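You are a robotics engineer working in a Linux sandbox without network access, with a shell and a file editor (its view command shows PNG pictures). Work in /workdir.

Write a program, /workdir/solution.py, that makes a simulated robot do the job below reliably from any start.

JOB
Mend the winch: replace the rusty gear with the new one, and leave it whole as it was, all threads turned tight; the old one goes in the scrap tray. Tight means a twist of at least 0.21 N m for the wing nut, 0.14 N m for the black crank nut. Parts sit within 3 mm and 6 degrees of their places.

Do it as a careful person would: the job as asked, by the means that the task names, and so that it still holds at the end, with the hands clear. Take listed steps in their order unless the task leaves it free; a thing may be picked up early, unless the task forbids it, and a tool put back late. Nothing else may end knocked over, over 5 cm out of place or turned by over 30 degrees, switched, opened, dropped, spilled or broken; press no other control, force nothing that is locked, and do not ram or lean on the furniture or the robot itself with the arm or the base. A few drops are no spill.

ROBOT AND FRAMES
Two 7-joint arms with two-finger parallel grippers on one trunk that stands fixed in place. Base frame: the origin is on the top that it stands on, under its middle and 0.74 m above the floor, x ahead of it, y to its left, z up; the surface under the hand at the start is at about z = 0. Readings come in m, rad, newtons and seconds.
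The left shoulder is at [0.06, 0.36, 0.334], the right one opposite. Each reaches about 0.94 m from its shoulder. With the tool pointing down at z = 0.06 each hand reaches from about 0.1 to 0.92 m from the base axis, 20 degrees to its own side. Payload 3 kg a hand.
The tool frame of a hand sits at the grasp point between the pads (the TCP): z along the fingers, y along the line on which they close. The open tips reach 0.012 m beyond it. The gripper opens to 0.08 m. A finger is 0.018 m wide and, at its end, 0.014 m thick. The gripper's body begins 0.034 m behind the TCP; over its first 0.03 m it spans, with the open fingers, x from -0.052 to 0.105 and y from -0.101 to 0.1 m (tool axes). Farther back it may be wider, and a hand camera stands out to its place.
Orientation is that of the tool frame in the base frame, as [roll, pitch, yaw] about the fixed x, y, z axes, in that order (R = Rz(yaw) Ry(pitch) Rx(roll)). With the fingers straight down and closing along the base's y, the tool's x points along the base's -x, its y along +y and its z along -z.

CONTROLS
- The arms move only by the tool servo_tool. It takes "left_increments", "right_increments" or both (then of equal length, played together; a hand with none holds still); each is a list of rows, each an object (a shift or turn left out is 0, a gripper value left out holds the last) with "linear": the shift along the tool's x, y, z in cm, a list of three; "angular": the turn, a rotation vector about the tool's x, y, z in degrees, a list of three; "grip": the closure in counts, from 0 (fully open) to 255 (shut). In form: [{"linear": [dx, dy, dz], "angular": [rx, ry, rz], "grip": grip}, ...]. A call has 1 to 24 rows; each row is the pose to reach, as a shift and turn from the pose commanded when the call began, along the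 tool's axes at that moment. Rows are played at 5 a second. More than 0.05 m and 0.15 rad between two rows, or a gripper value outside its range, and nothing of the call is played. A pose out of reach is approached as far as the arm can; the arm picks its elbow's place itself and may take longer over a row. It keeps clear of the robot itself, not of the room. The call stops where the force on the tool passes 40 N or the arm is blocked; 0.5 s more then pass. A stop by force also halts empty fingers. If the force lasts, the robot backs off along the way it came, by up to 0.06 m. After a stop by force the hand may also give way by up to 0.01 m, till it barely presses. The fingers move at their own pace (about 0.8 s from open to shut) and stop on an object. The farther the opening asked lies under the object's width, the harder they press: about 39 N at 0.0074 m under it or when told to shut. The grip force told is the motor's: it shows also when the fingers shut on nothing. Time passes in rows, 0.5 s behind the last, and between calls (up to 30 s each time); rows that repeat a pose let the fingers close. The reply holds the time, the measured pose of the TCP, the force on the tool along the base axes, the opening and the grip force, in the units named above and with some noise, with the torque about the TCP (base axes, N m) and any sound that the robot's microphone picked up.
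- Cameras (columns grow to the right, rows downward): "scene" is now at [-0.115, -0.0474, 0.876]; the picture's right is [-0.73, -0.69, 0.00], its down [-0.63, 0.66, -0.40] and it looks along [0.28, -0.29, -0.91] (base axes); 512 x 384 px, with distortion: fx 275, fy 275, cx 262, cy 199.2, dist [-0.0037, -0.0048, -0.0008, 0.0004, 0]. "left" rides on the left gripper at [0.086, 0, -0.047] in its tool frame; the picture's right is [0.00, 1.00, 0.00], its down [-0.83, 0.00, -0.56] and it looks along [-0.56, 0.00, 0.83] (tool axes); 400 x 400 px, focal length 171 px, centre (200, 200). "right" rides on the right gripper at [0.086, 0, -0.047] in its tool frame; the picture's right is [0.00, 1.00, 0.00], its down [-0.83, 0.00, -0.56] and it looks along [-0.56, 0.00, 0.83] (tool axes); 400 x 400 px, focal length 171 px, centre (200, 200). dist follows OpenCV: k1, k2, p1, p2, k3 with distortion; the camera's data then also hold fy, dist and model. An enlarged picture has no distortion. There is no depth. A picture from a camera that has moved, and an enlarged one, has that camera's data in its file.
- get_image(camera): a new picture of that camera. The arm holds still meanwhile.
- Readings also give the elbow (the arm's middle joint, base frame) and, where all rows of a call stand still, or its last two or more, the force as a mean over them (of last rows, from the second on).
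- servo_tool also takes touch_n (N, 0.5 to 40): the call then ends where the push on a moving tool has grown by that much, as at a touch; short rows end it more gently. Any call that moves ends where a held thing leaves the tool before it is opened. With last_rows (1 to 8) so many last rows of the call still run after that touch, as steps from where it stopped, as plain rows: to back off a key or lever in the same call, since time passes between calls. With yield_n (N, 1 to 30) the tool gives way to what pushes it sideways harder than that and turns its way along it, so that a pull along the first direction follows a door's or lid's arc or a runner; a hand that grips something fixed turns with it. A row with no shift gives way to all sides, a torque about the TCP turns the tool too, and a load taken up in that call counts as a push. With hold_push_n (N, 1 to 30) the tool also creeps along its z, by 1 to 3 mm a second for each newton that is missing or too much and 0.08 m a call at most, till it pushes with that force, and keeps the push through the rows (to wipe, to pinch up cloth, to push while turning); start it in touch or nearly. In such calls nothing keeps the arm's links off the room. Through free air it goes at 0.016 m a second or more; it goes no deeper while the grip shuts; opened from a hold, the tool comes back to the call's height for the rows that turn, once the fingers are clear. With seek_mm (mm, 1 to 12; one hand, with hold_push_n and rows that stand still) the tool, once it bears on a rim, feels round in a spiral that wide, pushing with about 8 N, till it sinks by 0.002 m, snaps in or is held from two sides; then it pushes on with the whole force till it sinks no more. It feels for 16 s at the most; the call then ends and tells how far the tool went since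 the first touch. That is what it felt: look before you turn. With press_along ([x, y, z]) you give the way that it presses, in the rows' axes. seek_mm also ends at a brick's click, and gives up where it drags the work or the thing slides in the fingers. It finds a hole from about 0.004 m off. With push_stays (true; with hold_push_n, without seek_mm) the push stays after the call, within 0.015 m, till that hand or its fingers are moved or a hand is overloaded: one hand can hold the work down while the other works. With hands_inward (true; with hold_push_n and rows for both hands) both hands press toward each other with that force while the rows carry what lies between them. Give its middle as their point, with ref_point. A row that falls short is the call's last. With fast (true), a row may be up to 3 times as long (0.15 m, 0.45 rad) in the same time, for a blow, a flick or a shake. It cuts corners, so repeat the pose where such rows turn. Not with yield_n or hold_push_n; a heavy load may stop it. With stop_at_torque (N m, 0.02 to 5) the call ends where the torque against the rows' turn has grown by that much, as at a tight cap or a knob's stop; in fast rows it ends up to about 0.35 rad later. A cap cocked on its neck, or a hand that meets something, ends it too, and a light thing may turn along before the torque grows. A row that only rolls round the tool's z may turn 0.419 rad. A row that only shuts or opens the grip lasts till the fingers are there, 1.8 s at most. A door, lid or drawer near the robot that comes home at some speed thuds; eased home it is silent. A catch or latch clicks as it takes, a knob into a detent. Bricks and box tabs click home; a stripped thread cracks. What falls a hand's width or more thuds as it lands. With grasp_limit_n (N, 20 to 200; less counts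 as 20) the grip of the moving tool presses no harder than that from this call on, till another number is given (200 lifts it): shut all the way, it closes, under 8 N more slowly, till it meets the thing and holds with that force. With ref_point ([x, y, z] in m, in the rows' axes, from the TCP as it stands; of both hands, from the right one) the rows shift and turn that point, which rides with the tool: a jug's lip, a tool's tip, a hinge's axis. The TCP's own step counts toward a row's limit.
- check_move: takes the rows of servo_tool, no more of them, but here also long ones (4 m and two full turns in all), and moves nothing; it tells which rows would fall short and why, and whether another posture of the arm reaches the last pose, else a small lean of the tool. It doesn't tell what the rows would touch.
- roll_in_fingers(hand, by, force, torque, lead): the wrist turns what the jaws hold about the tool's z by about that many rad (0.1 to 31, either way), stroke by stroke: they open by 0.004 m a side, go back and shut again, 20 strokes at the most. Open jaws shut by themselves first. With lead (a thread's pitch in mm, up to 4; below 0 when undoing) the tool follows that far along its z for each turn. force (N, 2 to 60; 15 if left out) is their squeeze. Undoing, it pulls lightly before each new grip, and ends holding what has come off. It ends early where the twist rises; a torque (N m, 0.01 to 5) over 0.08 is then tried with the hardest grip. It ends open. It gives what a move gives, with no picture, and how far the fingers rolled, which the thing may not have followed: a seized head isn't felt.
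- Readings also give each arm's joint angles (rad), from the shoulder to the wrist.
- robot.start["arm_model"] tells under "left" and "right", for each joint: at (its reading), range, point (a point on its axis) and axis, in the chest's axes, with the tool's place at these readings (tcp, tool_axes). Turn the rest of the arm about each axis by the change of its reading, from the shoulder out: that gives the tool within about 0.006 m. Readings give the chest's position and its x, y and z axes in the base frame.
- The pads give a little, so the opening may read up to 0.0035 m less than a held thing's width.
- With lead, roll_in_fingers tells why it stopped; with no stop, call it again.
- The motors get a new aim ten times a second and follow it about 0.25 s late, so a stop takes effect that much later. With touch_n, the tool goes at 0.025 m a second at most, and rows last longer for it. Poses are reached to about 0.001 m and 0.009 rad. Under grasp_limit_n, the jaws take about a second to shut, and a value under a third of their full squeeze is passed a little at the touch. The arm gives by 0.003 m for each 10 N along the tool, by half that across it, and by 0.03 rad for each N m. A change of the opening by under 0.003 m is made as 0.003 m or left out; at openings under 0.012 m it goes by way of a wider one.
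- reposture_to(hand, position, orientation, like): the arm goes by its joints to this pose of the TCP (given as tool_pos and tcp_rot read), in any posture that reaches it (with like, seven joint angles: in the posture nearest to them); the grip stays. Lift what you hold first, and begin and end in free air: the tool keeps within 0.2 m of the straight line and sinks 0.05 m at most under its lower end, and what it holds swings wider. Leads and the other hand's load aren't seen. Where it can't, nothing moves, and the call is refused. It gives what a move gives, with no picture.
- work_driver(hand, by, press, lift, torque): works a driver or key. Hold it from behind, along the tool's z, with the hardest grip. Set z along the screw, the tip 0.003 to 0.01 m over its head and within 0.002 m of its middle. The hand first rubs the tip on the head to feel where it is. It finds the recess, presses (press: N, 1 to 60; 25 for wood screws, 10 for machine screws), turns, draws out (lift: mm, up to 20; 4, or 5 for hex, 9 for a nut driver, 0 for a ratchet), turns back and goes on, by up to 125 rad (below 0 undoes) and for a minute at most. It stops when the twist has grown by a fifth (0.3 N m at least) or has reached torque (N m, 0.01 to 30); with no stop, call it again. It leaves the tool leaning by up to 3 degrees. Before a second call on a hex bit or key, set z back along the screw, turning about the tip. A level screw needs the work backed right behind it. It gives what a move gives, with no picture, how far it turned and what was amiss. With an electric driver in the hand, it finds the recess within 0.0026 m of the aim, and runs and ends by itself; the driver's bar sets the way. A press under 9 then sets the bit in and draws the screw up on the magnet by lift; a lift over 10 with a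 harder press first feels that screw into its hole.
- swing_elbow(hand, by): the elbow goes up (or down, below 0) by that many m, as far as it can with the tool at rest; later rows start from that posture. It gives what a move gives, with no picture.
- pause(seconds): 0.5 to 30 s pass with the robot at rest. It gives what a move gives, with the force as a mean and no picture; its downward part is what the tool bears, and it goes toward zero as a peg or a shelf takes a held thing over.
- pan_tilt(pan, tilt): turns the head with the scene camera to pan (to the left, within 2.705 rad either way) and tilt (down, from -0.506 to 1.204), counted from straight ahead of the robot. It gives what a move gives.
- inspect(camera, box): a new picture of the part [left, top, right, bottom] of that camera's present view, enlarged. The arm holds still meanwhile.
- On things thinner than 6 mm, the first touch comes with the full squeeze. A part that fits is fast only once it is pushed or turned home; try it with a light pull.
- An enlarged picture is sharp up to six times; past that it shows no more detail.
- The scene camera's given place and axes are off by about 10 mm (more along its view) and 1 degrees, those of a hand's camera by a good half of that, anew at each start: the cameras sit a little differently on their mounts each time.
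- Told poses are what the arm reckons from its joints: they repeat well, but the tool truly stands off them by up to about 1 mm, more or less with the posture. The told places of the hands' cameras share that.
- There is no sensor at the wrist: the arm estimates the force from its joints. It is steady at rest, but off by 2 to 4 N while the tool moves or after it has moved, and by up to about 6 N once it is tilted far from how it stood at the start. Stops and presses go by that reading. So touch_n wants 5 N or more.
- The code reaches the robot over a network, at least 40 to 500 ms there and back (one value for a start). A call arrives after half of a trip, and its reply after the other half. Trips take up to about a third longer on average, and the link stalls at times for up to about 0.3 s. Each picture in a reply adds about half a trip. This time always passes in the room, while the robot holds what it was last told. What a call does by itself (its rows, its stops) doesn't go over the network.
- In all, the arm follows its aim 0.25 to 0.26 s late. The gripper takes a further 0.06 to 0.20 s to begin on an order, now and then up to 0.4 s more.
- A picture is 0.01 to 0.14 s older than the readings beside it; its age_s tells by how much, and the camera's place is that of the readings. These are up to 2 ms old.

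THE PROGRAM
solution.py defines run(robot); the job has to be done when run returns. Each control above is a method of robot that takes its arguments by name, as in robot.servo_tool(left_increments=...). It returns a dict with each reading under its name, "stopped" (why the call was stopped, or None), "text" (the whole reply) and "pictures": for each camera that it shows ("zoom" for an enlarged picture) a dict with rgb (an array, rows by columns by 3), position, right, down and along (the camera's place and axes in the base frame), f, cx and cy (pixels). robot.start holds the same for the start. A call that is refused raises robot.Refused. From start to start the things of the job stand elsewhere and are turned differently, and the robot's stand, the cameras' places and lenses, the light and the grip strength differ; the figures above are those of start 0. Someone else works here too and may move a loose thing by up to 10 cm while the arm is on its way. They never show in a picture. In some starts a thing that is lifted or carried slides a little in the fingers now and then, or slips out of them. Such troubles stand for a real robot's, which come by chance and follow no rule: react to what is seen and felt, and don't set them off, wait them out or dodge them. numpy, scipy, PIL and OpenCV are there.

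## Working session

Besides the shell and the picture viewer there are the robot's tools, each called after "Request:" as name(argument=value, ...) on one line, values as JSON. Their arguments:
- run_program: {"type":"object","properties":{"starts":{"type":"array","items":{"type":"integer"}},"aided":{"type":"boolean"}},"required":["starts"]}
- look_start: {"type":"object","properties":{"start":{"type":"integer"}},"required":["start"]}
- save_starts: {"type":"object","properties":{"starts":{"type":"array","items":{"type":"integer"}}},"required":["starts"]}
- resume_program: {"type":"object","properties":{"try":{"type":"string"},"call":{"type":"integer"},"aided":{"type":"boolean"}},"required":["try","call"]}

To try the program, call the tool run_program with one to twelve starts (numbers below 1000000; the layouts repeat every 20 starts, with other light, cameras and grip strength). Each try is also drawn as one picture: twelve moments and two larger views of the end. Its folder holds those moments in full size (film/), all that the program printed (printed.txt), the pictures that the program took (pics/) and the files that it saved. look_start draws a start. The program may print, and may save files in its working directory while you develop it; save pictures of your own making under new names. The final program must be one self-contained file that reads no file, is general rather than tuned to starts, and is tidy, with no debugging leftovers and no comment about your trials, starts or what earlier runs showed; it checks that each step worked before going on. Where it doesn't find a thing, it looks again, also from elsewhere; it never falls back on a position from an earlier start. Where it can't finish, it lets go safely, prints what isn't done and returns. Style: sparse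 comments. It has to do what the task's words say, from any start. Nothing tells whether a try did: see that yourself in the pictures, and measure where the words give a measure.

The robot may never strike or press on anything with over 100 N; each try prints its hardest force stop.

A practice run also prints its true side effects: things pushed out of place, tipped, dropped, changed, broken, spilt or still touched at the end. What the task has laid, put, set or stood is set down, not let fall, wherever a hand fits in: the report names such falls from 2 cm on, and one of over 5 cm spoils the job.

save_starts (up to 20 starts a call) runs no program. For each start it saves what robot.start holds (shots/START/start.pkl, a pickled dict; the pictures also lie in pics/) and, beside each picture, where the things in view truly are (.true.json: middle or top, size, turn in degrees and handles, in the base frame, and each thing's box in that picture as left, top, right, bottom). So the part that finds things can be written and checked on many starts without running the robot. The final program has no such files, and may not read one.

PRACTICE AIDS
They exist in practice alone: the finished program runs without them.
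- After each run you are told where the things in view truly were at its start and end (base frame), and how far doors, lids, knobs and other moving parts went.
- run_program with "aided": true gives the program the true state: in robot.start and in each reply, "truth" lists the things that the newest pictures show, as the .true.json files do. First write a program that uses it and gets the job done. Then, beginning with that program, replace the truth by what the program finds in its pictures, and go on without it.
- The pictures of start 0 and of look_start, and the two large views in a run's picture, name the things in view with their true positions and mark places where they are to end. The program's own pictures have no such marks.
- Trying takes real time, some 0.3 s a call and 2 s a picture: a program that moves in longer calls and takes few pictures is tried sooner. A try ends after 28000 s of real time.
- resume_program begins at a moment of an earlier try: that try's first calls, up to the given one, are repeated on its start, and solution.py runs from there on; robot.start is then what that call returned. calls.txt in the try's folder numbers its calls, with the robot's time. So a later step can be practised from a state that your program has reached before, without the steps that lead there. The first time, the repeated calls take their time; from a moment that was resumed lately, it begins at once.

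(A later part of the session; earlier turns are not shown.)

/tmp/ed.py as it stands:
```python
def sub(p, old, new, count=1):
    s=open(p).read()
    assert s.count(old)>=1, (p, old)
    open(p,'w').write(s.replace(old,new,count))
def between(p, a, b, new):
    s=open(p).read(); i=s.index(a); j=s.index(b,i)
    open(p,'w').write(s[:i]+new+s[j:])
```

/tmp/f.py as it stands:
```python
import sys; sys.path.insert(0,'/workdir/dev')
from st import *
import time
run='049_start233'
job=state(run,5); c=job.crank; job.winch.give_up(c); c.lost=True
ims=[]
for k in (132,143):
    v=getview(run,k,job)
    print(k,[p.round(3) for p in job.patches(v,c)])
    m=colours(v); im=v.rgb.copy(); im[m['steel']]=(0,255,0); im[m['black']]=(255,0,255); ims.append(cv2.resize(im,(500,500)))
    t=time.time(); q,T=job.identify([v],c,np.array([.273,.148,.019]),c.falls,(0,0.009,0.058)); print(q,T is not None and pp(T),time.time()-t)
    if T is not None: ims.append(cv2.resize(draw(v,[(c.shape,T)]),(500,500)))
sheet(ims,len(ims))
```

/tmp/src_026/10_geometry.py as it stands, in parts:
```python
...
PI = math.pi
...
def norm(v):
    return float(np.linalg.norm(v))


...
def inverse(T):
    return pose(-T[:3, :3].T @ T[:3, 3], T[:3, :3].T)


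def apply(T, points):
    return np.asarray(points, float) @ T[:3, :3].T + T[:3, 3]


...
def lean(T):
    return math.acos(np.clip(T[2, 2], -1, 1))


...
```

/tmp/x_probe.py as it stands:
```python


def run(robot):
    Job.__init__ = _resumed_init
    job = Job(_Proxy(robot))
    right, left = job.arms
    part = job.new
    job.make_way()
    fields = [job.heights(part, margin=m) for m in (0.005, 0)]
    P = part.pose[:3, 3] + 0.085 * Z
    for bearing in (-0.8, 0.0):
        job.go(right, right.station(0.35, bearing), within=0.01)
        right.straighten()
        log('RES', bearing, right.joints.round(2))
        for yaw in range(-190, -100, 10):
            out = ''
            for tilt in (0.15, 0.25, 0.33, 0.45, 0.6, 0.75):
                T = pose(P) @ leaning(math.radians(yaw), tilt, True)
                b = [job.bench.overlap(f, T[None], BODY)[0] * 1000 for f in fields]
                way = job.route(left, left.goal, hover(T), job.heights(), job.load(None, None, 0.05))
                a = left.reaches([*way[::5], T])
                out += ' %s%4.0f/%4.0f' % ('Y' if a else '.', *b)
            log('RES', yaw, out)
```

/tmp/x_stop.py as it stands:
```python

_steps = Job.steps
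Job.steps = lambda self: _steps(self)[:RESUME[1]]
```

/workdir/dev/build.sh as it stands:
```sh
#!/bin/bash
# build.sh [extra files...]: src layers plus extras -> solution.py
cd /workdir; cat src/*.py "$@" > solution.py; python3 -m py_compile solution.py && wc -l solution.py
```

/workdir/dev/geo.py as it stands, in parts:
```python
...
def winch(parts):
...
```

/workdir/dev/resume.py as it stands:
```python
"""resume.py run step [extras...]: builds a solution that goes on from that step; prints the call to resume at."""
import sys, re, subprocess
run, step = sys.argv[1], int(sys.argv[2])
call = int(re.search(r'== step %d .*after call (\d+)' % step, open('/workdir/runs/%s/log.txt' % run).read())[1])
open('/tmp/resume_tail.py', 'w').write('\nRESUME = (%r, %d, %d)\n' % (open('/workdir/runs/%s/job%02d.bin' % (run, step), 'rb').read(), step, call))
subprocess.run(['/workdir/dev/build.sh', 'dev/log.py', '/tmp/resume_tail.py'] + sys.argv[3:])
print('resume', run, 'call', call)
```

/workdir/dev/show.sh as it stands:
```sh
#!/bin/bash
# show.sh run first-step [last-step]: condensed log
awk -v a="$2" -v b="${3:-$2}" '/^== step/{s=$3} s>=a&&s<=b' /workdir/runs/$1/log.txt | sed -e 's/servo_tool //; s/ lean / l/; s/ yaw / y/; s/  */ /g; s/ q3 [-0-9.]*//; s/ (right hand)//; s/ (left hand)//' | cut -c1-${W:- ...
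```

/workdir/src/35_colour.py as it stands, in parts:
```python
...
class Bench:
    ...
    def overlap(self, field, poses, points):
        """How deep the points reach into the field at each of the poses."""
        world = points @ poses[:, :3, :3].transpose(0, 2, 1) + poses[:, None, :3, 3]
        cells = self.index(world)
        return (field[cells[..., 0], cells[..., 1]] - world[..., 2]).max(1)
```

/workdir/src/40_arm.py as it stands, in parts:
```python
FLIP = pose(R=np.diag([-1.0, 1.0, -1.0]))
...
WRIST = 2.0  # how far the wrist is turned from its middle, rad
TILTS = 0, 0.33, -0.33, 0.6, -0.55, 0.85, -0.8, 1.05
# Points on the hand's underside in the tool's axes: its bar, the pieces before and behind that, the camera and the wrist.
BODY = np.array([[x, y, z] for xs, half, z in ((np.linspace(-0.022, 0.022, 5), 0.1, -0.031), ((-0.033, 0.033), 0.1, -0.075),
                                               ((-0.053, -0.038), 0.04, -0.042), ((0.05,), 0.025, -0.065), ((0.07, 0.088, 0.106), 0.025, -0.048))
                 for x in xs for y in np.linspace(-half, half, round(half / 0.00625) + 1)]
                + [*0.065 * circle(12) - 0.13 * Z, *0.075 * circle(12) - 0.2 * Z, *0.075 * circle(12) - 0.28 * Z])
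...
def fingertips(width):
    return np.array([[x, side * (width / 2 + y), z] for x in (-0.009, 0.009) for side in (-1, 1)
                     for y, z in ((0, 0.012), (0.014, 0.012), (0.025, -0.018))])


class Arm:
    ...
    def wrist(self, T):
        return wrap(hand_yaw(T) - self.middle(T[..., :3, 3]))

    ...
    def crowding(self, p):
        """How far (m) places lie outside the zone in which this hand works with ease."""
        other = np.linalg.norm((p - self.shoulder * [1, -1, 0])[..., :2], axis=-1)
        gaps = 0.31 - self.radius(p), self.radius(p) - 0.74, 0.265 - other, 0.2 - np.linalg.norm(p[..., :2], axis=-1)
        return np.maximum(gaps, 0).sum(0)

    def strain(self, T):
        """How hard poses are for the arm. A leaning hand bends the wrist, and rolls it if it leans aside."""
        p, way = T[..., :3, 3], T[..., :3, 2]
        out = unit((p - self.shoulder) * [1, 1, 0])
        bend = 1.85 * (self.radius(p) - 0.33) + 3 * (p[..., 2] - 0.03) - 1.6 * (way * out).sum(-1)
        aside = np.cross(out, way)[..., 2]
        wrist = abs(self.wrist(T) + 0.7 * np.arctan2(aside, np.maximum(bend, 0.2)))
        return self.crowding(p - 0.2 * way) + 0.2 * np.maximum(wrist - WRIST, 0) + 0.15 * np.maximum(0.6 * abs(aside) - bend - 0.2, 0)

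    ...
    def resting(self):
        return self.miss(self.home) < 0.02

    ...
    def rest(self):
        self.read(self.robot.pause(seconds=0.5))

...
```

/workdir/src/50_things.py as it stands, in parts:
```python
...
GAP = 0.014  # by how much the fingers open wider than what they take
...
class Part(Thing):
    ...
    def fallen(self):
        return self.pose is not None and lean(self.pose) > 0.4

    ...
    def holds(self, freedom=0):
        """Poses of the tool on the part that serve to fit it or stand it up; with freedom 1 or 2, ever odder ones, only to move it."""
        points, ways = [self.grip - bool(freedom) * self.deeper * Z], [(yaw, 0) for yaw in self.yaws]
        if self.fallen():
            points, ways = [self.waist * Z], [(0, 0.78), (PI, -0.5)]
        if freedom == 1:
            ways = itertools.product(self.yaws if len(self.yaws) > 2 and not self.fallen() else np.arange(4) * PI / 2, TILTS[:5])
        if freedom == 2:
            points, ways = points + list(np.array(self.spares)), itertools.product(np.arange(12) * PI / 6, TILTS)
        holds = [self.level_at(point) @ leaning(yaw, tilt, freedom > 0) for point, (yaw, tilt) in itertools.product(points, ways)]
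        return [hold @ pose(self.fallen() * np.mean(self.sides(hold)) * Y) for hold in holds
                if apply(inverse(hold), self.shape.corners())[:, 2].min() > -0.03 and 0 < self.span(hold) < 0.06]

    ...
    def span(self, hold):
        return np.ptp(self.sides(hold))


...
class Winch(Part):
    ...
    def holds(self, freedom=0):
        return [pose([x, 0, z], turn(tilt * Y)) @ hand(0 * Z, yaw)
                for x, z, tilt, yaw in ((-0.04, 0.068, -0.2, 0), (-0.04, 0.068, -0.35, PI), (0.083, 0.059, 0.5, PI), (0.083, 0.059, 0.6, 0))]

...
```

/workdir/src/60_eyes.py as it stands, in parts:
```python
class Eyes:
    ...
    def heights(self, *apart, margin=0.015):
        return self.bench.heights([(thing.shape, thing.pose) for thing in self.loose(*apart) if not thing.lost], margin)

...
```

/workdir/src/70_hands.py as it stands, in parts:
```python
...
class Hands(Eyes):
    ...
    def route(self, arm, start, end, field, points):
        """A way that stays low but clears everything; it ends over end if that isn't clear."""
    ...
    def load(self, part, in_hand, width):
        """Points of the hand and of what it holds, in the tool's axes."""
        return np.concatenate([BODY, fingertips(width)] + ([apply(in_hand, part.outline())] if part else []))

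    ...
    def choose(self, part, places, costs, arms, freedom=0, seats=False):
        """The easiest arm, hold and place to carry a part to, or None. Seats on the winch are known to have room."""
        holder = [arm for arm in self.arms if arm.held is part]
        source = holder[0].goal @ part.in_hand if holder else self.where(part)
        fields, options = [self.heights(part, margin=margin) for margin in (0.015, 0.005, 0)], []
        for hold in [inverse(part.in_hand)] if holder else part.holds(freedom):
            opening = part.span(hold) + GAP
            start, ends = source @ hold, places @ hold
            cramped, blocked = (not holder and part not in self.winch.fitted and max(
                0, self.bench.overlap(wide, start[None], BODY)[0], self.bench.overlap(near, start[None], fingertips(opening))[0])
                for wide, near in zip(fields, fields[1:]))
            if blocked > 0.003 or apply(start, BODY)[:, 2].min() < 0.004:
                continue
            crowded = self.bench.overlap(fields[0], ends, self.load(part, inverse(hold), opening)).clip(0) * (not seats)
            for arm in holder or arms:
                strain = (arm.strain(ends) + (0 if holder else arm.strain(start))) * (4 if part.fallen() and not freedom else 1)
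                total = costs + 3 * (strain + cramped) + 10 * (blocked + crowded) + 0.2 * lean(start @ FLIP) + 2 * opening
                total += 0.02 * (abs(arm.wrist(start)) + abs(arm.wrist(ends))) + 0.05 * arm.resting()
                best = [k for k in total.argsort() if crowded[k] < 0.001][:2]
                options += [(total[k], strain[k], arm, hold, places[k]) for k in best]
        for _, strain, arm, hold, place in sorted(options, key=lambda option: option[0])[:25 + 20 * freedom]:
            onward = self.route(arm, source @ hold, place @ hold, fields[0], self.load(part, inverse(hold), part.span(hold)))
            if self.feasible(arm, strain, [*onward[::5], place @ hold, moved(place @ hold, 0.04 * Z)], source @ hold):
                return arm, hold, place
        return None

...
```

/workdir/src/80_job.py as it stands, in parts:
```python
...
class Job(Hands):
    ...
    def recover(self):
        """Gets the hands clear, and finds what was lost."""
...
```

```bash
cd /workdir && sed -i 's/leaning(math.radians(yaw), tilt, True)/leaning(math.radians(yaw), -tilt, True)/' /tmp/x_probe.py && python3 dev/resume.py 049_start238 10 /tmp/x_probe.py
```

```text
2068 solution.py
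resume 049_start238 call 395
```

Request:
resume_program(try="049_start238", call=395, aided=true)

```text
start 238: the program ran to its end; ended at 799 s after 112 calls; force stops 0; side effects: none; picture: runs/058_start238/film.png
truly, at the start (base frame, m): winch frame middle [0.121, -0.142, 0.055], turned -10.0 degrees; new gear middle [0.236, -0.359, 0.044], turned 143.0 degrees; winch cover plate middle [0.121, -0.142, 0.06], turned -10.0 degrees; winch crank middle [0.156, -0.113, 0.106], turned -10.0 degrees; black crank nut middle [0.15, -0.147, 0.108], turned -10.0 degrees; leaflet middle [0.413, -0.246, 0.133], turned -95.0 degrees; oil can middle [0.48, 0.13, 0.093], turned -75.0 degrees; wire brush middle [0.47, -0.77, 0.02], turned -98.0 degrees
truly, at the end (base frame, m): winch frame middle [0.243, 0.09, 0.055], turned 46.0 degrees; new gear middle [0.236, -0.359, 0.044], turned 143.0 degrees; winch cover plate middle [0.25, -0.739, 0.006], turned -30.0 degrees; winch crank middle [0.27, -0.046, 0.024], turned 0.0 degrees; wing nut middle [0.369, 0.18, 0.01], turned 0.0 degrees; black crank nut middle [0.21, -0.081, 0.008], turned -30.0 degrees; rusty gear middle [0.199, -0.566, 0.048], turned -143.0 degrees; winch scrap top [0.181, -0.545, 0.004], turned -83.0 degrees; leaflet middle [0.413, -0.246, 0.133], turned -95.0 degrees; oil can middle [0.48, 0.13, 0.093], turned -75.0 degrees; scrap tray middle [0.181, -0.545, 0.018], turned -83.0 degrees
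```

```bash
cd /workdir && grep -E 'HOLD|RES' runs/058_start238/log.txt
```

```text
RES -0.8 [-0.64 -0.63 -0.14  2.66 -0.1   1.1  -0.7 ]
RES -190  .  22/   8 .  32/  18 .  55/  41 Y  69/  55 Y  86/  72 .  89/  85
RES -180  .   8/  -6 .  32/  18 .  41/  27 Y  69/  55 Y  86/  72 Y  89/  85
RES -170  .   8/  -6 .  32/  18 .  41/  27 Y  55/  41 Y  72/  58 Y  89/  85
RES -160  .   8/  -6 .  18/   4 .  41/  27 Y  55/  41 Y  72/  58 Y  89/  85
RES -150  . -20/ -34 .   4/ -10 .  13/  -1 Y  27/  13 Y  44/  30 Y  85/  81
RES -140  . -48/ -62 . -24/ -38 . -15/ -29 Y  -1/ -15 Y  22/   8 Y  67/  53
RES -130  . -30/ -44 . -26/ -40 .  -8/ -22 .  13/  -1 Y  36/  22 Y  47/  33
RES -120  . -16/ -30 . -14/ -28 .   2/ -12 .   5/  -9 Y  22/   8 Y  33/  19
RES -110  .  -2/ -16 .   0/ -14 . -12/ -26 .   1/ -13 .  10/  -4 .  16/   2
RES 0.0 [-0.16 -0.63  0.15  2.67  0.1   1.1  -0.86]
RES -190  Y  22/   8 .  32/  18 .  55/  41 .  69/  55 .  86/  72 .  89/  85
RES -180  Y   8/  -6 .  32/  18 .  41/  27 .  69/  55 .  86/  72 .  89/  85
RES -170  Y   8/  -6 .  32/  18 .  41/  27 .  55/  41 .  72/  58 .  89/  85
RES -160  Y   8/  -6 .  18/   4 .  41/  27 .  55/  41 .  72/  58 .  89/  85
RES -150  . -20/ -34 .   4/ -10 .  13/  -1 .  27/  13 .  44/  30 .  85/  81
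RES -140  Y -48/ -62 Y -24/ -38 . -15/ -29 .  -1/ -15 .  22/   8 .  67/  53
RES -130  . -30/ -44 Y -26/ -40 .  -8/ -22 .  13/  -1 .  36/  22 Y  47/  33
RES -120  . -16/ -30 . -14/ -28 .   2/ -12 Y   5/  -9 Y  22/   8 Y  33/  19
RES -110  .  -2/ -16 .   0/ -14 . -12/ -26 .   1/ -13 .  10/  -4 Y  16/   2
```

```bash
cd /workdir && python3 - <<'EOF'
import sys; sys.path.insert(0,'/tmp')
from ed import *
sub('src/40_arm.py', "TILTS = 0, 0.33, -0.33, 0.6, -0.55, 0.85, -0.8, 1.05\n", "")
sub('src/40_arm.py', """        return self.crowding(p - 0.2 * way) + 0.2 * np.maximum(wrist - WRIST, 0) + 0.15 * np.maximum(0.6 * abs(aside) - bend - 0.2, 0)""",
"""        rim = (T[..., :2, :] @ np.array([[0, 0.1, -0.04, 1], [0, -0.1, -0.04, 1], [0.1, 0, -0.05, 1]]).T).swapaxes(-1, -2)
        column = np.linalg.norm(np.stack([rim[..., 0], abs(rim[..., 1])], -1) - abs(self.shoulder[:2]), axis=-1).min(-1)
        excess = np.maximum([0.2 * (wrist - WRIST), 0.15 * (0.6 * abs(aside) - bend - 0.2), 3 * (0.115 - column)], 0)
        return self.crowding(p - 0.2 * way) + excess.sum(0)""")
sub('src/50_things.py', "np.arange(4) * PI / 2, TILTS[:5])", "np.arange(4) * PI / 2, (0, 0.33, -0.33, 0.6, -0.55))")
sub('src/50_things.py', "itertools.product(np.arange(12) * PI / 6, TILTS)", "itertools.product(np.arange(24) * PI / 12, np.arange(-0.9, 1.1, 0.15))")
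between('src/70_hands.py', "        fields, options = [self.heights(part, margin=margin)", "            onward = self.route(arm, source @ hold", '''        fields, options = [self.heights(part, margin=margin) for margin in (0.015, 0.005 * (freedom < 2), 0)], []
        for hold in [inverse(part.in_hand)] if holder else part.holds(freedom):
            opening = part.span(hold) + GAP
            start, ends = source @ hold, places @ hold
            cramped, blocked = (not holder and part not in self.winch.fitted and max(
                0, self.bench.overlap(wide, start[None], BODY)[0], self.bench.overlap(near, start[None], fingertips(opening))[0])
                for wide, near in zip(fields, fields[1:]))
            able = holder or [arm for arm in arms if arm.strain(start) < 0.2]
            if not able or blocked > 0.003 or apply(start, BODY)[:, 2].min() < 0.004:
                continue
            crowded = self.bench.overlap(fields[0], ends, self.load(part, inverse(hold), opening)).clip(0) * (not seats)
            for arm in able:
                strain = (arm.strain(ends) + (0 if holder else arm.strain(start))) * (4 if part.fallen() and not freedom else 1)
                total = costs + 3 * (strain + cramped) + 10 * (blocked + crowded) + 0.2 * lean(start @ FLIP) + 2 * opening
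                total += 0.02 * (abs(arm.wrist(start)) + abs(arm.wrist(ends))) + 0.05 * arm.resting()
                best = [k for k in total.argsort() if crowded[k] < 0.001][:2 if freedom < 2 else 1]
                options += [(total[k], strain[k], arm, hold, places[k]) for k in best]
        for _, strain, arm, hold, place in sorted(options, key=lambda option: option[0])[:(25, 45, 150)[freedom]]:
''')
EOF
python3 dev/resume.py 049_start238 10 /tmp/x_stop.py
```

```text
2051 solution.py
resume 049_start238 call 395
```

Request:
resume_program(try="049_start238", call=395, aided=true)

```text
start 238: the program ran to its end; ended at 880 s after 113 calls; force stops 0; side effects: none; picture: runs/059_start238/film.png
truly, at the start (base frame, m): winch frame middle [0.121, -0.142, 0.055], turned -10.0 degrees; new gear middle [0.236, -0.359, 0.044], turned 143.0 degrees; winch cover plate middle [0.121, -0.142, 0.06], turned -10.0 degrees; winch crank middle [0.156, -0.113, 0.106], turned -10.0 degrees; black crank nut middle [0.15, -0.147, 0.108], turned -10.0 degrees; leaflet middle [0.413, -0.246, 0.133], turned -95.0 degrees; oil can middle [0.48, 0.13, 0.093], turned -75.0 degrees; wire brush middle [0.47, -0.77, 0.02], turned -98.0 degrees
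truly, at the end (base frame, m): winch frame middle [0.243, 0.09, 0.055], turned 46.0 degrees; new gear middle [0.263, 0.111, 0.056], turned -15.0 degrees; winch crank middle [0.27, -0.046, 0.024], turned 0.0 degrees; wing nut middle [0.369, 0.18, 0.01], turned 0.0 degrees; black crank nut middle [0.21, -0.081, 0.008], turned -30.0 degrees; oil can middle [0.48, 0.13, 0.093], turned -75.0 degrees; leaflet middle [0.413, -0.246, 0.133], turned -95.0 degrees
The winch is mended.
steps 10
```

```bash
cd /workdir && W=150 dev/show.sh 059_start238 10 | grep -E 'plan|grasp|in reach|!!|Error|File' | head -30; grep -c 'fall short' runs/059_start238/log.txt
```

```text
 plan None
 plan None
 plan None
 #456 check_move left_=21 every row is in reach
 plan ('left', '[2.2 0.6 87.7] y-165.0 l25.8', '[270.0 -140.0 0.0] yaw 120.0 lean 0.0')
 > grasp left new gear 
 plan ('right', '[0.0 0.0 85.0] y-90.0 l0.0', '[263.8 111.2 12.0] yaw -135.1 lean 0.0')
 > grasp right new gear 
!! The winch is mended.
!! steps 10
58
```

```bash
cd /workdir && python3 dev/resume.py 049_start239 12 /tmp/x_stop.py
```

```text
2051 solution.py
resume 049_start239 call 427
```

Request:
resume_program(try="049_start239", call=427, aided=true)

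```text
start 239: the program ran to its end; ended at 1116 s after 95 calls; force stops 2, the hardest at 40 N; side effects: none; picture: runs/060_start239/film.png
truly, at the start (base frame, m): winch frame middle [0.207, -0.067, 0.055], turned -148.0 degrees; new gear middle [0.327, -0.199, 0.044], turned -50.0 degrees; winch cover plate middle [0.207, -0.067, 0.06], turned -148.0 degrees; winch crank middle [0.201, -0.113, 0.106], turned -148.0 degrees; black crank nut middle [0.182, -0.083, 0.108], turned -148.0 degrees; winch scrap top [0.279, -0.416, 0.004], turned -48.0 degrees; leaflet middle [0.532, -0.236, 0.133], turned -94.0 degrees; oil can middle [0.58, 0.18, 0.093], turned -75.0 degrees; scrap tray middle [0.279, -0.416, 0.018], turned -48.0 degrees
truly, at the end (base frame, m): winch frame middle [0.231, -0.063, 0.055], turned -149.0 degrees; new gear middle [0.206, -0.078, 0.056], turned -89.0 degrees; winch cover plate middle [0.23, -0.064, 0.06], turned -149.0 degrees; wing nut middle [0.295, -0.024, 0.067], turned -53.0 degrees; wing nut middle [0.329, 0.2, 0.01], turned -90.0 degrees; black crank nut middle [0.269, 0.1, 0.008], turned 154.0 degrees; rusty gear middle [0.29, -0.406, 0.048], turned -78.0 degrees; winch scrap top [0.279, -0.416, 0.004], turned -48.0 degrees; leaflet middle [0.532, -0.236, 0.133], turned -94.0 degrees; oil can middle [0.58, 0.18, 0.093], turned -75.0 degrees; scrap tray middle [0.279, -0.416, 0.018], turned -48.0 degrees; wire brush middle [0.57, -0.72, 0.02], turned -98.0 degrees
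The winch is mended.
steps 12
```

```bash
cd /workdir && W=150 dev/show.sh 060_start239 12 | grep -E 'plan|grasp|in reach|!!|Error|File|T wing|second' | head -30; grep -c 'fall short' runs/060_start239/log.txt
```

```text
 plan ('left', '[0.0 0.0 24.0] y0.0 l0.0', '[296.2 -25.9 58.0] yaw -149.3 lean 0.0')
 > grasp left wing nut 
 T wing nut [0.429, 0.181, 0.01] y-60.0 t0 z0.0
 T wing nut [0.295, -0.025, 0.1] y-14.0 t0 z0.09
 T wing nut [0.295, -0.024, 0.1] y-14.0 t0 z0.09
 T wing nut [0.296, -0.025, 0.073] y-13.0 t0 z0.064
 T wing nut [0.295, -0.024, 0.067] y-53.0 t0 z0.058
!! The winch is mended.
!! steps 12
0
```

```bash
cd /workdir; W=150 dev/show.sh 049_start239 12 | grep -vE 'match' | head -40; grep -nE 'limit at' runs/049_start239/log.txt | cut -c1-220; grep -c 'limit at' runs/060_start239/log.txt
```

```text
== step 12 screw_on wing nut after call 427
 > start_thread wing nut
 > choose wing nut 
 plan ('left', '[0.0 0.0 24.0] y0.0 l0.0', '[296.2 -25.9 58.0] yaw -149.3 lean 0.0')
 > grasp left wing nut 
 #428 left_=2 t923 [254.2 -49.7 134.8] y-149.5 l0.3 f[ 1. -0. 0.] tq -0.07 w 65.5 q7 -1.45 q2 0.09 ey 0.26
 #429 left_=3 t925 [298.2 8.2 134.4] y-127.7 l0.5 f[ 1. 0. -1.] tq -0.05 w 65.5 q7 -1.25 q2 0.02 ey 0.29
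 #430 left_=4 t926 [342.5 65.3 134.6] y-105.5 l0.4 f[-0. -0. -0.] tq 0.02 w 65.5 q7 -1.05 q2 -0.01 ey 0.30
 #431 left_=4 t928 [386.5 122.8 134.5] y-82.3 l0.4 f[1. 0. 1.] tq -0.07 w 65.5 q7 -0.81 q2 -0.03 ey 0.32
 #432 left_=4 t930 [430.1 181.3 134.6] y-59.7 l0.4 f[ 1. -0. 0.] tq -0.01 w 17.2 q7 -0.60 q2 -0.01 ey 0.32
 #434 inspect camer=left box=[155, 141, 225, 211]
 #435 left_=1 t933 [430.0 180.9 134.8] y-59.8 l0.4 f[ 1. -0. 0.] tq -0.02 w 17.2 q7 -0.59 q2 -0.01 ey 0.32
 #436 left_=3 t935 [430.9 180.3 47.6] y-59.8 l0.2 f[ 0. -1. -1.] tq 0.09 w 17.2 q7 -0.67 q2 0.28 ey 0.28
 #438 inspect camer=left box=[133, 175, 237, 279]
 T wing nut [0.493, 0.179, 0.01] y-54.0 t0 z0.0
!! Trying again: the wing nut is not where it was
 > recover
 #439 left_=1 t938 [430.8 180.3 47.9] y-59.8 l0.2 f[ 0. -1. -1.] tq 0.08 w 23.4 q7 -0.67 q2 0.28 ey 0.28
 #440 left_=4 t940 [429.9 180.6 155.7] y-59.8 l0.2 f[ 1. -1. -1.] tq -0.18 w 23.4 q7 -0.58 q2 -0.07 ey 0.34
 #441 left_=1 t941 [431.5 180.2 154.7] y-59.8 l0.2 f[ 1. -1. -0.] tq -0.12 w 23.4 q7 -0.59 q2 -0.06 ey 0.34
 > find wing nut
 #442 left_=3 t943 [430.1 179.6 199.7] y-70.7 l0.1 f[-0. 0. -1.] tq -0.08 w 23.4 q7 -0.76 q2 -0.18 ey 0.35
 > on_seat left wing nut
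 > guesses left wing nut 0.1200
 #444 inspect camer=left box=[100, 36, 288, 224]
 T wing nut [0.493, 0.179, 0.01] y-54.0 t0 z0.0 & [0.329, 0.2, 0.01] y-90.0 t0 z0.0
 #446 inspect camer=left box=[160, 121, 226, 187]
 T wing nut [0.493, 0.179, 0.01] y-54.0 t0 z0.0
 #448 inspect camer=left box=[197, 137, 263, 203]
 #449 left_=14 t958 [430.4 179.8 199.5] y26.8 l0.2 f[ 2. 0. -2.] tq -0.07 w 23.4 q7 0.92 q2 -0.18 ey 0.35
 > on_seat left wing nut
 > second_look left wing nut 
 #451 inspect camer=left box=[142, 155, 208, 221]
 second 0.77 [493.1 179.1 -0.0] y126.0 l0.0
 > start_thread wing nut
 > choose wing nut 
 plan None
 > park wing nut 
 > choose wing nut 
 plan None
64:  #49 servo_tool left_=8 t109 [248.3 -45.5 68.4] yaw -148.9 lean 11.4 f[-1.  1. -1.] tq 0.06 w 51.9 q3 0.17 q7 -1.92 q2 0.28 ey 0.22 STOP row 5 (left hand): the force on the tool passed its limit at 40 N (the readings
184:  #121 servo_tool left_=11 touch=6 t283 [269.7 99.9 16.4] yaw -89.8 lean 0.3 f[ 0. -1. -1.] tq 0.06 w 28.1 q3 0.00 q7 -0.65 q2 0.31 ey 0.22 STOP row 10 (left hand): the force on the tool passed its limit at 40 N (the
0
```

```bash
cd /workdir && cat > /tmp/x_late.py <<'EOF'

_ri = _resumed_init


def _resumed_init(self, robot):
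    _ri(self, robot)
    for arm in self.arms:
        arm.rest()
        arm.goal = arm.at
    LATE(self)
EOF
cat > /tmp/x_l1.py <<'EOF'


def LATE(job):
    job.wings[0].lost = True
    job.recover()
EOF
python3 dev/resume.py 049_start239 12 /tmp/x_stop.py /tmp/x_late.py /tmp/x_l1.py
```

```text
2066 solution.py
resume 049_start239 call 427
```

Request:
resume_program(try="049_start239", call=441, aided=true)

```text
start 239: the program ran to its end; ended at 1230 s after 151 calls; force stops 0; side effects: none; picture: runs/061_start239/film.png
truly, at the start (base frame, m): winch frame middle [0.207, -0.067, 0.055], turned -148.0 degrees; new gear middle [0.327, -0.199, 0.044], turned -50.0 degrees; winch cover plate middle [0.207, -0.067, 0.06], turned -148.0 degrees; winch crank middle [0.201, -0.113, 0.106], turned -148.0 degrees; black crank nut middle [0.182, -0.083, 0.108], turned -148.0 degrees; winch scrap top [0.279, -0.416, 0.004], turned -48.0 degrees; leaflet middle [0.532, -0.236, 0.133], turned -94.0 degrees; oil can middle [0.58, 0.18, 0.093], turned -75.0 degrees; scrap tray middle [0.279, -0.416, 0.018], turned -48.0 degrees
truly, at the end (base frame, m): winch frame middle [0.231, -0.064, 0.055], turned -149.0 degrees; new gear middle [0.206, -0.079, 0.056], turned -89.0 degrees; winch cover plate middle [0.23, -0.064, 0.06], turned -149.0 degrees; wing nut middle [0.296, -0.025, 0.067], turned -61.0 degrees; wing nut middle [0.329, 0.2, 0.01], turned -90.0 degrees; black crank nut middle [0.269, 0.1, 0.008], turned 154.0 degrees; rusty gear middle [0.29, -0.406, 0.048], turned -78.0 degrees; winch scrap top [0.279, -0.416, 0.004], turned -48.0 degrees; leaflet middle [0.532, -0.236, 0.133], turned -94.0 degrees; oil can middle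 [0.58, 0.18, 0.093], turned -75.0 degrees; scrap tray middle [0.279, -0.416, 0.018], turned -48.0 degrees; wire brush middle [0.57, -0.72, 0.02], turned -98.0 degrees
Trying again: the wing nut is not where it was
The winch is mended.
steps 12
```

```bash
cd /workdir && W=150 dev/show.sh 061_start239 0 12 | grep -E 'plan|grasp|in reach|!!|Error|File|T wing|second' | head -30; grep -c 'fall short' runs/061_start239/log.txt
```

```text
 T wing nut [0.493, 0.179, 0.01] y-54.0 t0 z0.0 & [0.329, 0.2, 0.01] y-90.0 t0 z0.0
 T wing nut [0.493, 0.179, 0.01] y-54.0 t0 z0.0
 > second_look left wing nut 
 second 0.76 [493.2 178.9 -0.1] y125.3 l0.0
 plan None
 plan None
 plan None
 #440 check_move left_=21 every row is in reach
 plan ('left', '[0.5 0.9 16.6] y-120.0 l17.2', '[430.0 160.0 0.0] yaw 30.0 lean 0.0')
 > grasp left wing nut 
 T wing nut [0.492, 0.179, 0.028] y-15.0 t0 z0.018
 T wing nut [0.429, 0.16, 0.137] y-111.0 t0 z0.127
 T wing nut [0.429, 0.161, 0.01] y-111.0 t0 z0.0
!! Trying again: the wing nut is not where it was
 T wing nut [0.429, 0.161, 0.01] y-111.0 t0 z0.0 & [0.329, 0.2, 0.01] y-90.0 t0 z0.0
 T wing nut [0.429, 0.161, 0.01] y-111.0 t0 z0.0
 > second_look left wing nut 
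 second 0.74 [429.2 161.1 0.0] y69.5 l0.0
 plan ('left', '[0.0 0.0 24.0] y180.0 l0.0', '[296.2 -25.9 58.0] yaw 30.7 lean 0.0')
 > grasp left wing nut 
 T wing nut [0.295, -0.026, 0.101] y-14.0 t0 z0.091
 T wing nut [0.296, -0.025, 0.1] y-14.0 t0 z0.091
 T wing nut [0.296, -0.025, 0.073] y-14.0 t0 z0.064
 T wing nut [0.296, -0.025, 0.072] y-16.0 t0 z0.063
 T wing nut [0.296, -0.025, 0.068] y162.0 t0 z0.058
!! The winch is mended.
!! steps 12
0
```

```bash
cd /workdir && python3 dev/resume.py 049_start239 9 /tmp/x_stop.py
```

```text
2051 solution.py
resume 049_start239 call 306
```

Request:
resume_program(try="049_start239", call=306, aided=true)

```text
start 239: the program ran to its end; ended at 783 s after 55 calls; force stops 2, the hardest at 40 N; side effects: none; picture: runs/062_start239/film.png
truly, at the start (base frame, m): winch frame middle [0.207, -0.067, 0.055], turned -148.0 degrees; new gear middle [0.327, -0.199, 0.044], turned -50.0 degrees; winch cover plate middle [0.207, -0.067, 0.06], turned -148.0 degrees; winch crank middle [0.201, -0.113, 0.106], turned -148.0 degrees; black crank nut middle [0.182, -0.083, 0.108], turned -148.0 degrees; winch scrap top [0.279, -0.416, 0.004], turned -48.0 degrees; leaflet middle [0.532, -0.236, 0.133], turned -94.0 degrees; oil can middle [0.58, 0.18, 0.093], turned -75.0 degrees; scrap tray middle [0.279, -0.416, 0.018], turned -48.0 degrees
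truly, at the end (base frame, m): winch frame middle [0.231, -0.064, 0.055], turned -149.0 degrees; new gear middle [0.327, -0.199, 0.044], turned -50.0 degrees; winch cover plate middle [0.409, 0.3, 0.006], turned -60.0 degrees; winch crank middle [0.404, 0.08, 0.024], turned -90.0 degrees; wing nut middle [0.329, 0.2, 0.01], turned -90.0 degrees; black crank nut middle [0.269, 0.1, 0.008], turned 154.0 degrees; rusty gear middle [0.287, -0.377, 0.048], turned -108.0 degrees; winch scrap top [0.279, -0.416, 0.004], turned -48.0 degrees; scrap tray middle [0.279, -0.416, 0.018], turned -48.0 degrees; leaflet middle [0.532, -0.236, 0.133], turned -94.0 degrees; wire brush middle [0.57, -0.72, 0.02], turned -98.0 degrees
The winch is mended.
steps 9
```

```bash
cd /workdir && r=$(ls runs | tail -1); W=150 dev/show.sh $r 9 | grep -E 'plan|grasp|in reach|!!|Error|File' | head -30; grep -c 'fall short' runs/$r/log.txt; python3 /tmp/f.py
```

```text
 plan None
 plan ('left', '[0.0 0.0 85.0] y30.0 l0.0', '[190.0 80.0 0.0] yaw -150.0 lean 0.0')
 > grasp left rusty gear 
 #335 check_move left_=21 every row is in reach
 plan ('left', '[-1.1 0.6 87.3] y-30.0 l18.9', '[285.1 -378.9 4.0] yaw -107.5 lean 0.0')
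 > grasp left rusty gear 
!! The winch is mended.
!! steps 9
11
132 [array([0.214, 0.126, 0.023])]
0.537484629876883 [233.0 155.6 15.2] yaw -131.5 lean 91.2 3.345900774002075
143 [array([0.251, 0.142, 0.023]), array([0.178, 0.163, 0.023]), array([ 0.204, -0.017,  0.023])]
0.5136566878962919 [230.9 149.2 15.2] yaw -124.4 lean 90.5 3.5179693698883057
```

View /tmp/m.png

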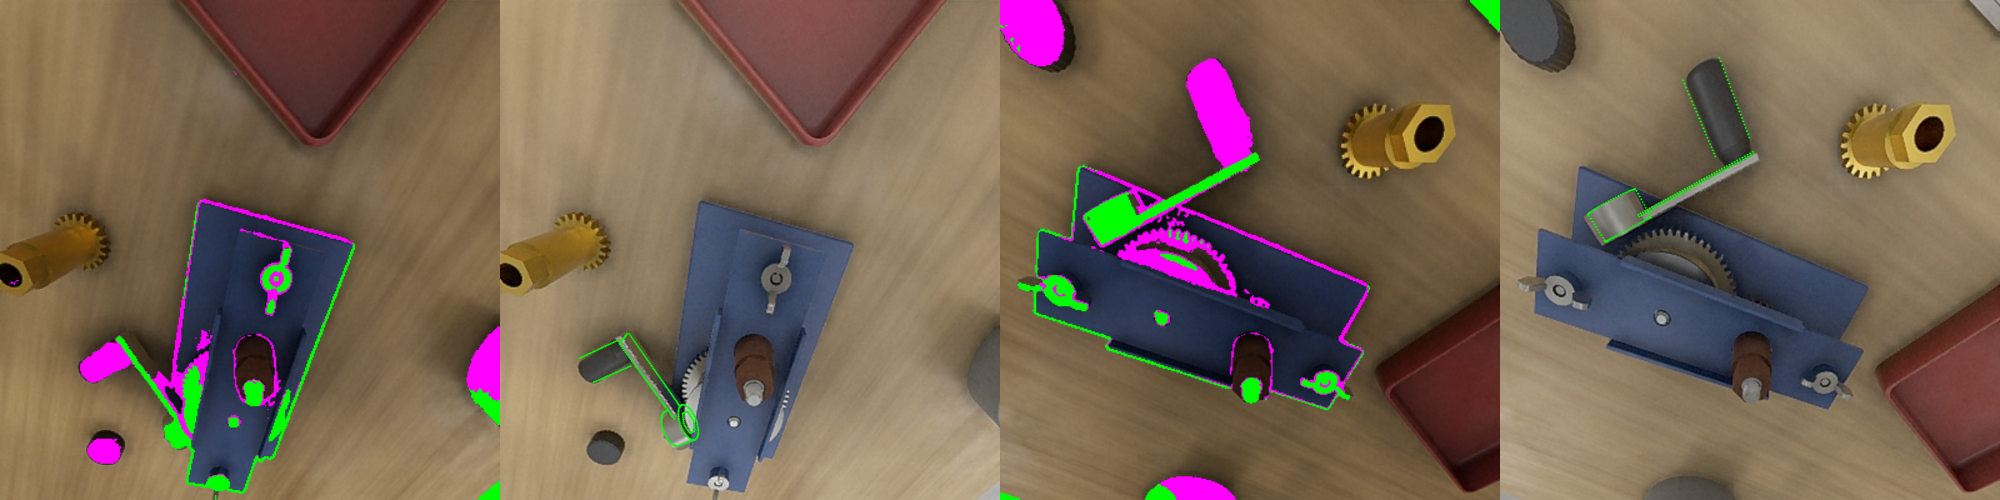

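```bash
cd /workdir && W=130 dev/show.sh 049_start233 5 | grep -E 'guesses|second|inspect|T winch crank|!!' | head -50; sed -n '/== step 5/,$p' runs/049_start233/log.txt | grep -E 'match' | awk '{q=$(NF-1)} q>0.42' | cut -c1-90 | head -20
```

```text
 #122 inspect camer=right box=[6, 76, 278, 348]
 T winch crank [0.276, 0.105, 0.053] y-84.0 t75 z-0.003
!! Trying again: the crank slipped out of the fingers
 #130 inspect camer=right box=[114, 84, 299, 269]
 T winch crank [0.273, 0.148, 0.019] y-30.0 t91 z-0.006
 > guesses right crank 0.1200
 #132 inspect camer=right box=[78, 8, 320, 250]
 #134 inspect camer=right box=[125, 85, 275, 235]
 #136 inspect camer=right box=[115, 135, 255, 275]
 #139 inspect camer=right box=[61, 42, 273, 254]
 > second_look right crank 
 #141 inspect camer=right box=[139, 101, 246, 208]
 second 0.41 [247.3 102.8 24.3] y174.4 l89.4
 > guesses right crank 0.1200
 #143 inspect camer=right box=[77, 10, 318, 251]
 #145 inspect camer=right box=[124, 86, 274, 236]
 #147 inspect camer=right box=[160, 123, 306, 269]
 #149 inspect camer=right box=[51, 11, 246, 206]
 #151 inspect camer=right box=[28, 66, 199, 237]
 #155 inspect camer=right box=[122, 63, 323, 264]
 > second_look right crank 
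 #157 inspect camer=right box=[117, 78, 238, 199]
 second 0.22 [195.4 -17.2 7.2] y21.1 l30.8
 > second_look right crank 
 #159 inspect camer=right box=[183, 137, 287, 241]
 second 0.13 [226.2 76.1 16.2] y4.4 l31.5
 > guesses right crank 0.1500
 #161 inspect camer=right box=[56, 0, 341, 285]
 #163 inspect camer=right box=[124, 84, 275, 235]
 #165 inspect camer=right box=[162, 62, 334, 234]
 #167 inspect camer=right box=[194, 106, 347, 259]
 #170 inspect camer=right box=[122, 79, 253, 210]
 > guesses right crank 0.3500
 #172 inspect camer=right box=[0, 0, 400, 400]
 #174 inspect camer=right box=[142, 85, 256, 199]
 #176 inspect camer=right box=[118, 96, 235, 213]
 #178 inspect camer=right box=[224, 174, 315, 265]
 #181 inspect camer=right box=[132, 78, 272, 218]
 > second_look right crank 
 #183 inspect camer=right box=[172, 126, 246, 200]
 second 0.31 [190.0 71.0 24.2] y-20.1 l91.4
 > guesses right crank 0.3500
 #185 inspect camer=right box=[0, 0, 400, 400]
 #187 inspect camer=right box=[143, 85, 257, 199]
 #189 inspect camer=right box=[114, 62, 242, 190]
 #191 inspect camer=right box=[166, 139, 269, 242]
 #193 inspect camer=right box=[257, 15, 400, 158]
 #195 inspect camer=right box=[243, 0, 399, 156]
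 #198 inspect camer=right box=[61, 43, 273, 255]
 > second_look right crank 
     match n2902 [213.5 83.7 0.0] yaw -80.3 lean 0.0 q 0.74 (0.9s)
     match n440 [218.5 55.1 83.7] yaw -79.4 lean 3.3 q 0.90 (0.1s)
     match n440 [218.5 55.1 83.7] yaw -79.4 lean 3.3 q 0.90 (1.4s)
     match n2462 [213.4 83.9 0.0] yaw -80.3 lean 0.0 q 0.79 (0.8s)
     match n440 [212.4 26.6 9.0] yaw -21.8 lean 0.0 q 0.47 (0.6s)
     match n440 [170.4 65.2 24.2] yaw -169.9 lean 89.2 q 0.47 (0.5s)
     match n440 [189.6 68.1 21.8] yaw -171.7 lean 57.1 q 0.60 (0.5s)
     match n440 [203.1 69.4 16.3] yaw 178.6 lean 28.5 q 0.50 (0.5s)
     match n440 [228.5 74.7 16.3] yaw -168.0 lean 28.8 q 0.66 (0.4s)
     match n440 [247.3 103.1 24.2] yaw 173.6 lean 90.5 q 0.60 (0.4s)
     match n440 [201.1 150.2 9.0] yaw -159.6 lean 0.0 q 0.46 (0.4s)
     match n440 [206.2 159.3 24.2] yaw 162.9 lean 90.1 q 0.72 (0.6s)
     match n440 [218.5 142.1 21.8] yaw 165.7 lean 56.8 q 0.49 (0.4s)
     match n440 [220.7 144.0 16.3] yaw 167.4 lean 28.7 q 0.57 (0.6s)
     match n440 [222.8 144.1 16.2] yaw -169.6 lean 28.2 q 0.58 (0.4s)
     match n440 [227.3 101.5 21.8] yaw 38.4 lean 55.3 q 0.57 (0.4s)
     match n440 [228.0 154.4 24.2] yaw -170.3 lean 90.0 q 0.61 (0.8s)
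     match n2462 [213.4 83.8 0.0] yaw -80.4 lean 0.0 q 0.80 (0.7s)
     match n440 [247.3 102.8 24.3] yaw 174.4 lean 89.4 q 0.44 (0.4s)
     match n440 [247.3 102.6 25.0] yaw 173.9 lean 88.4 q 0.47 (0.3s)
```

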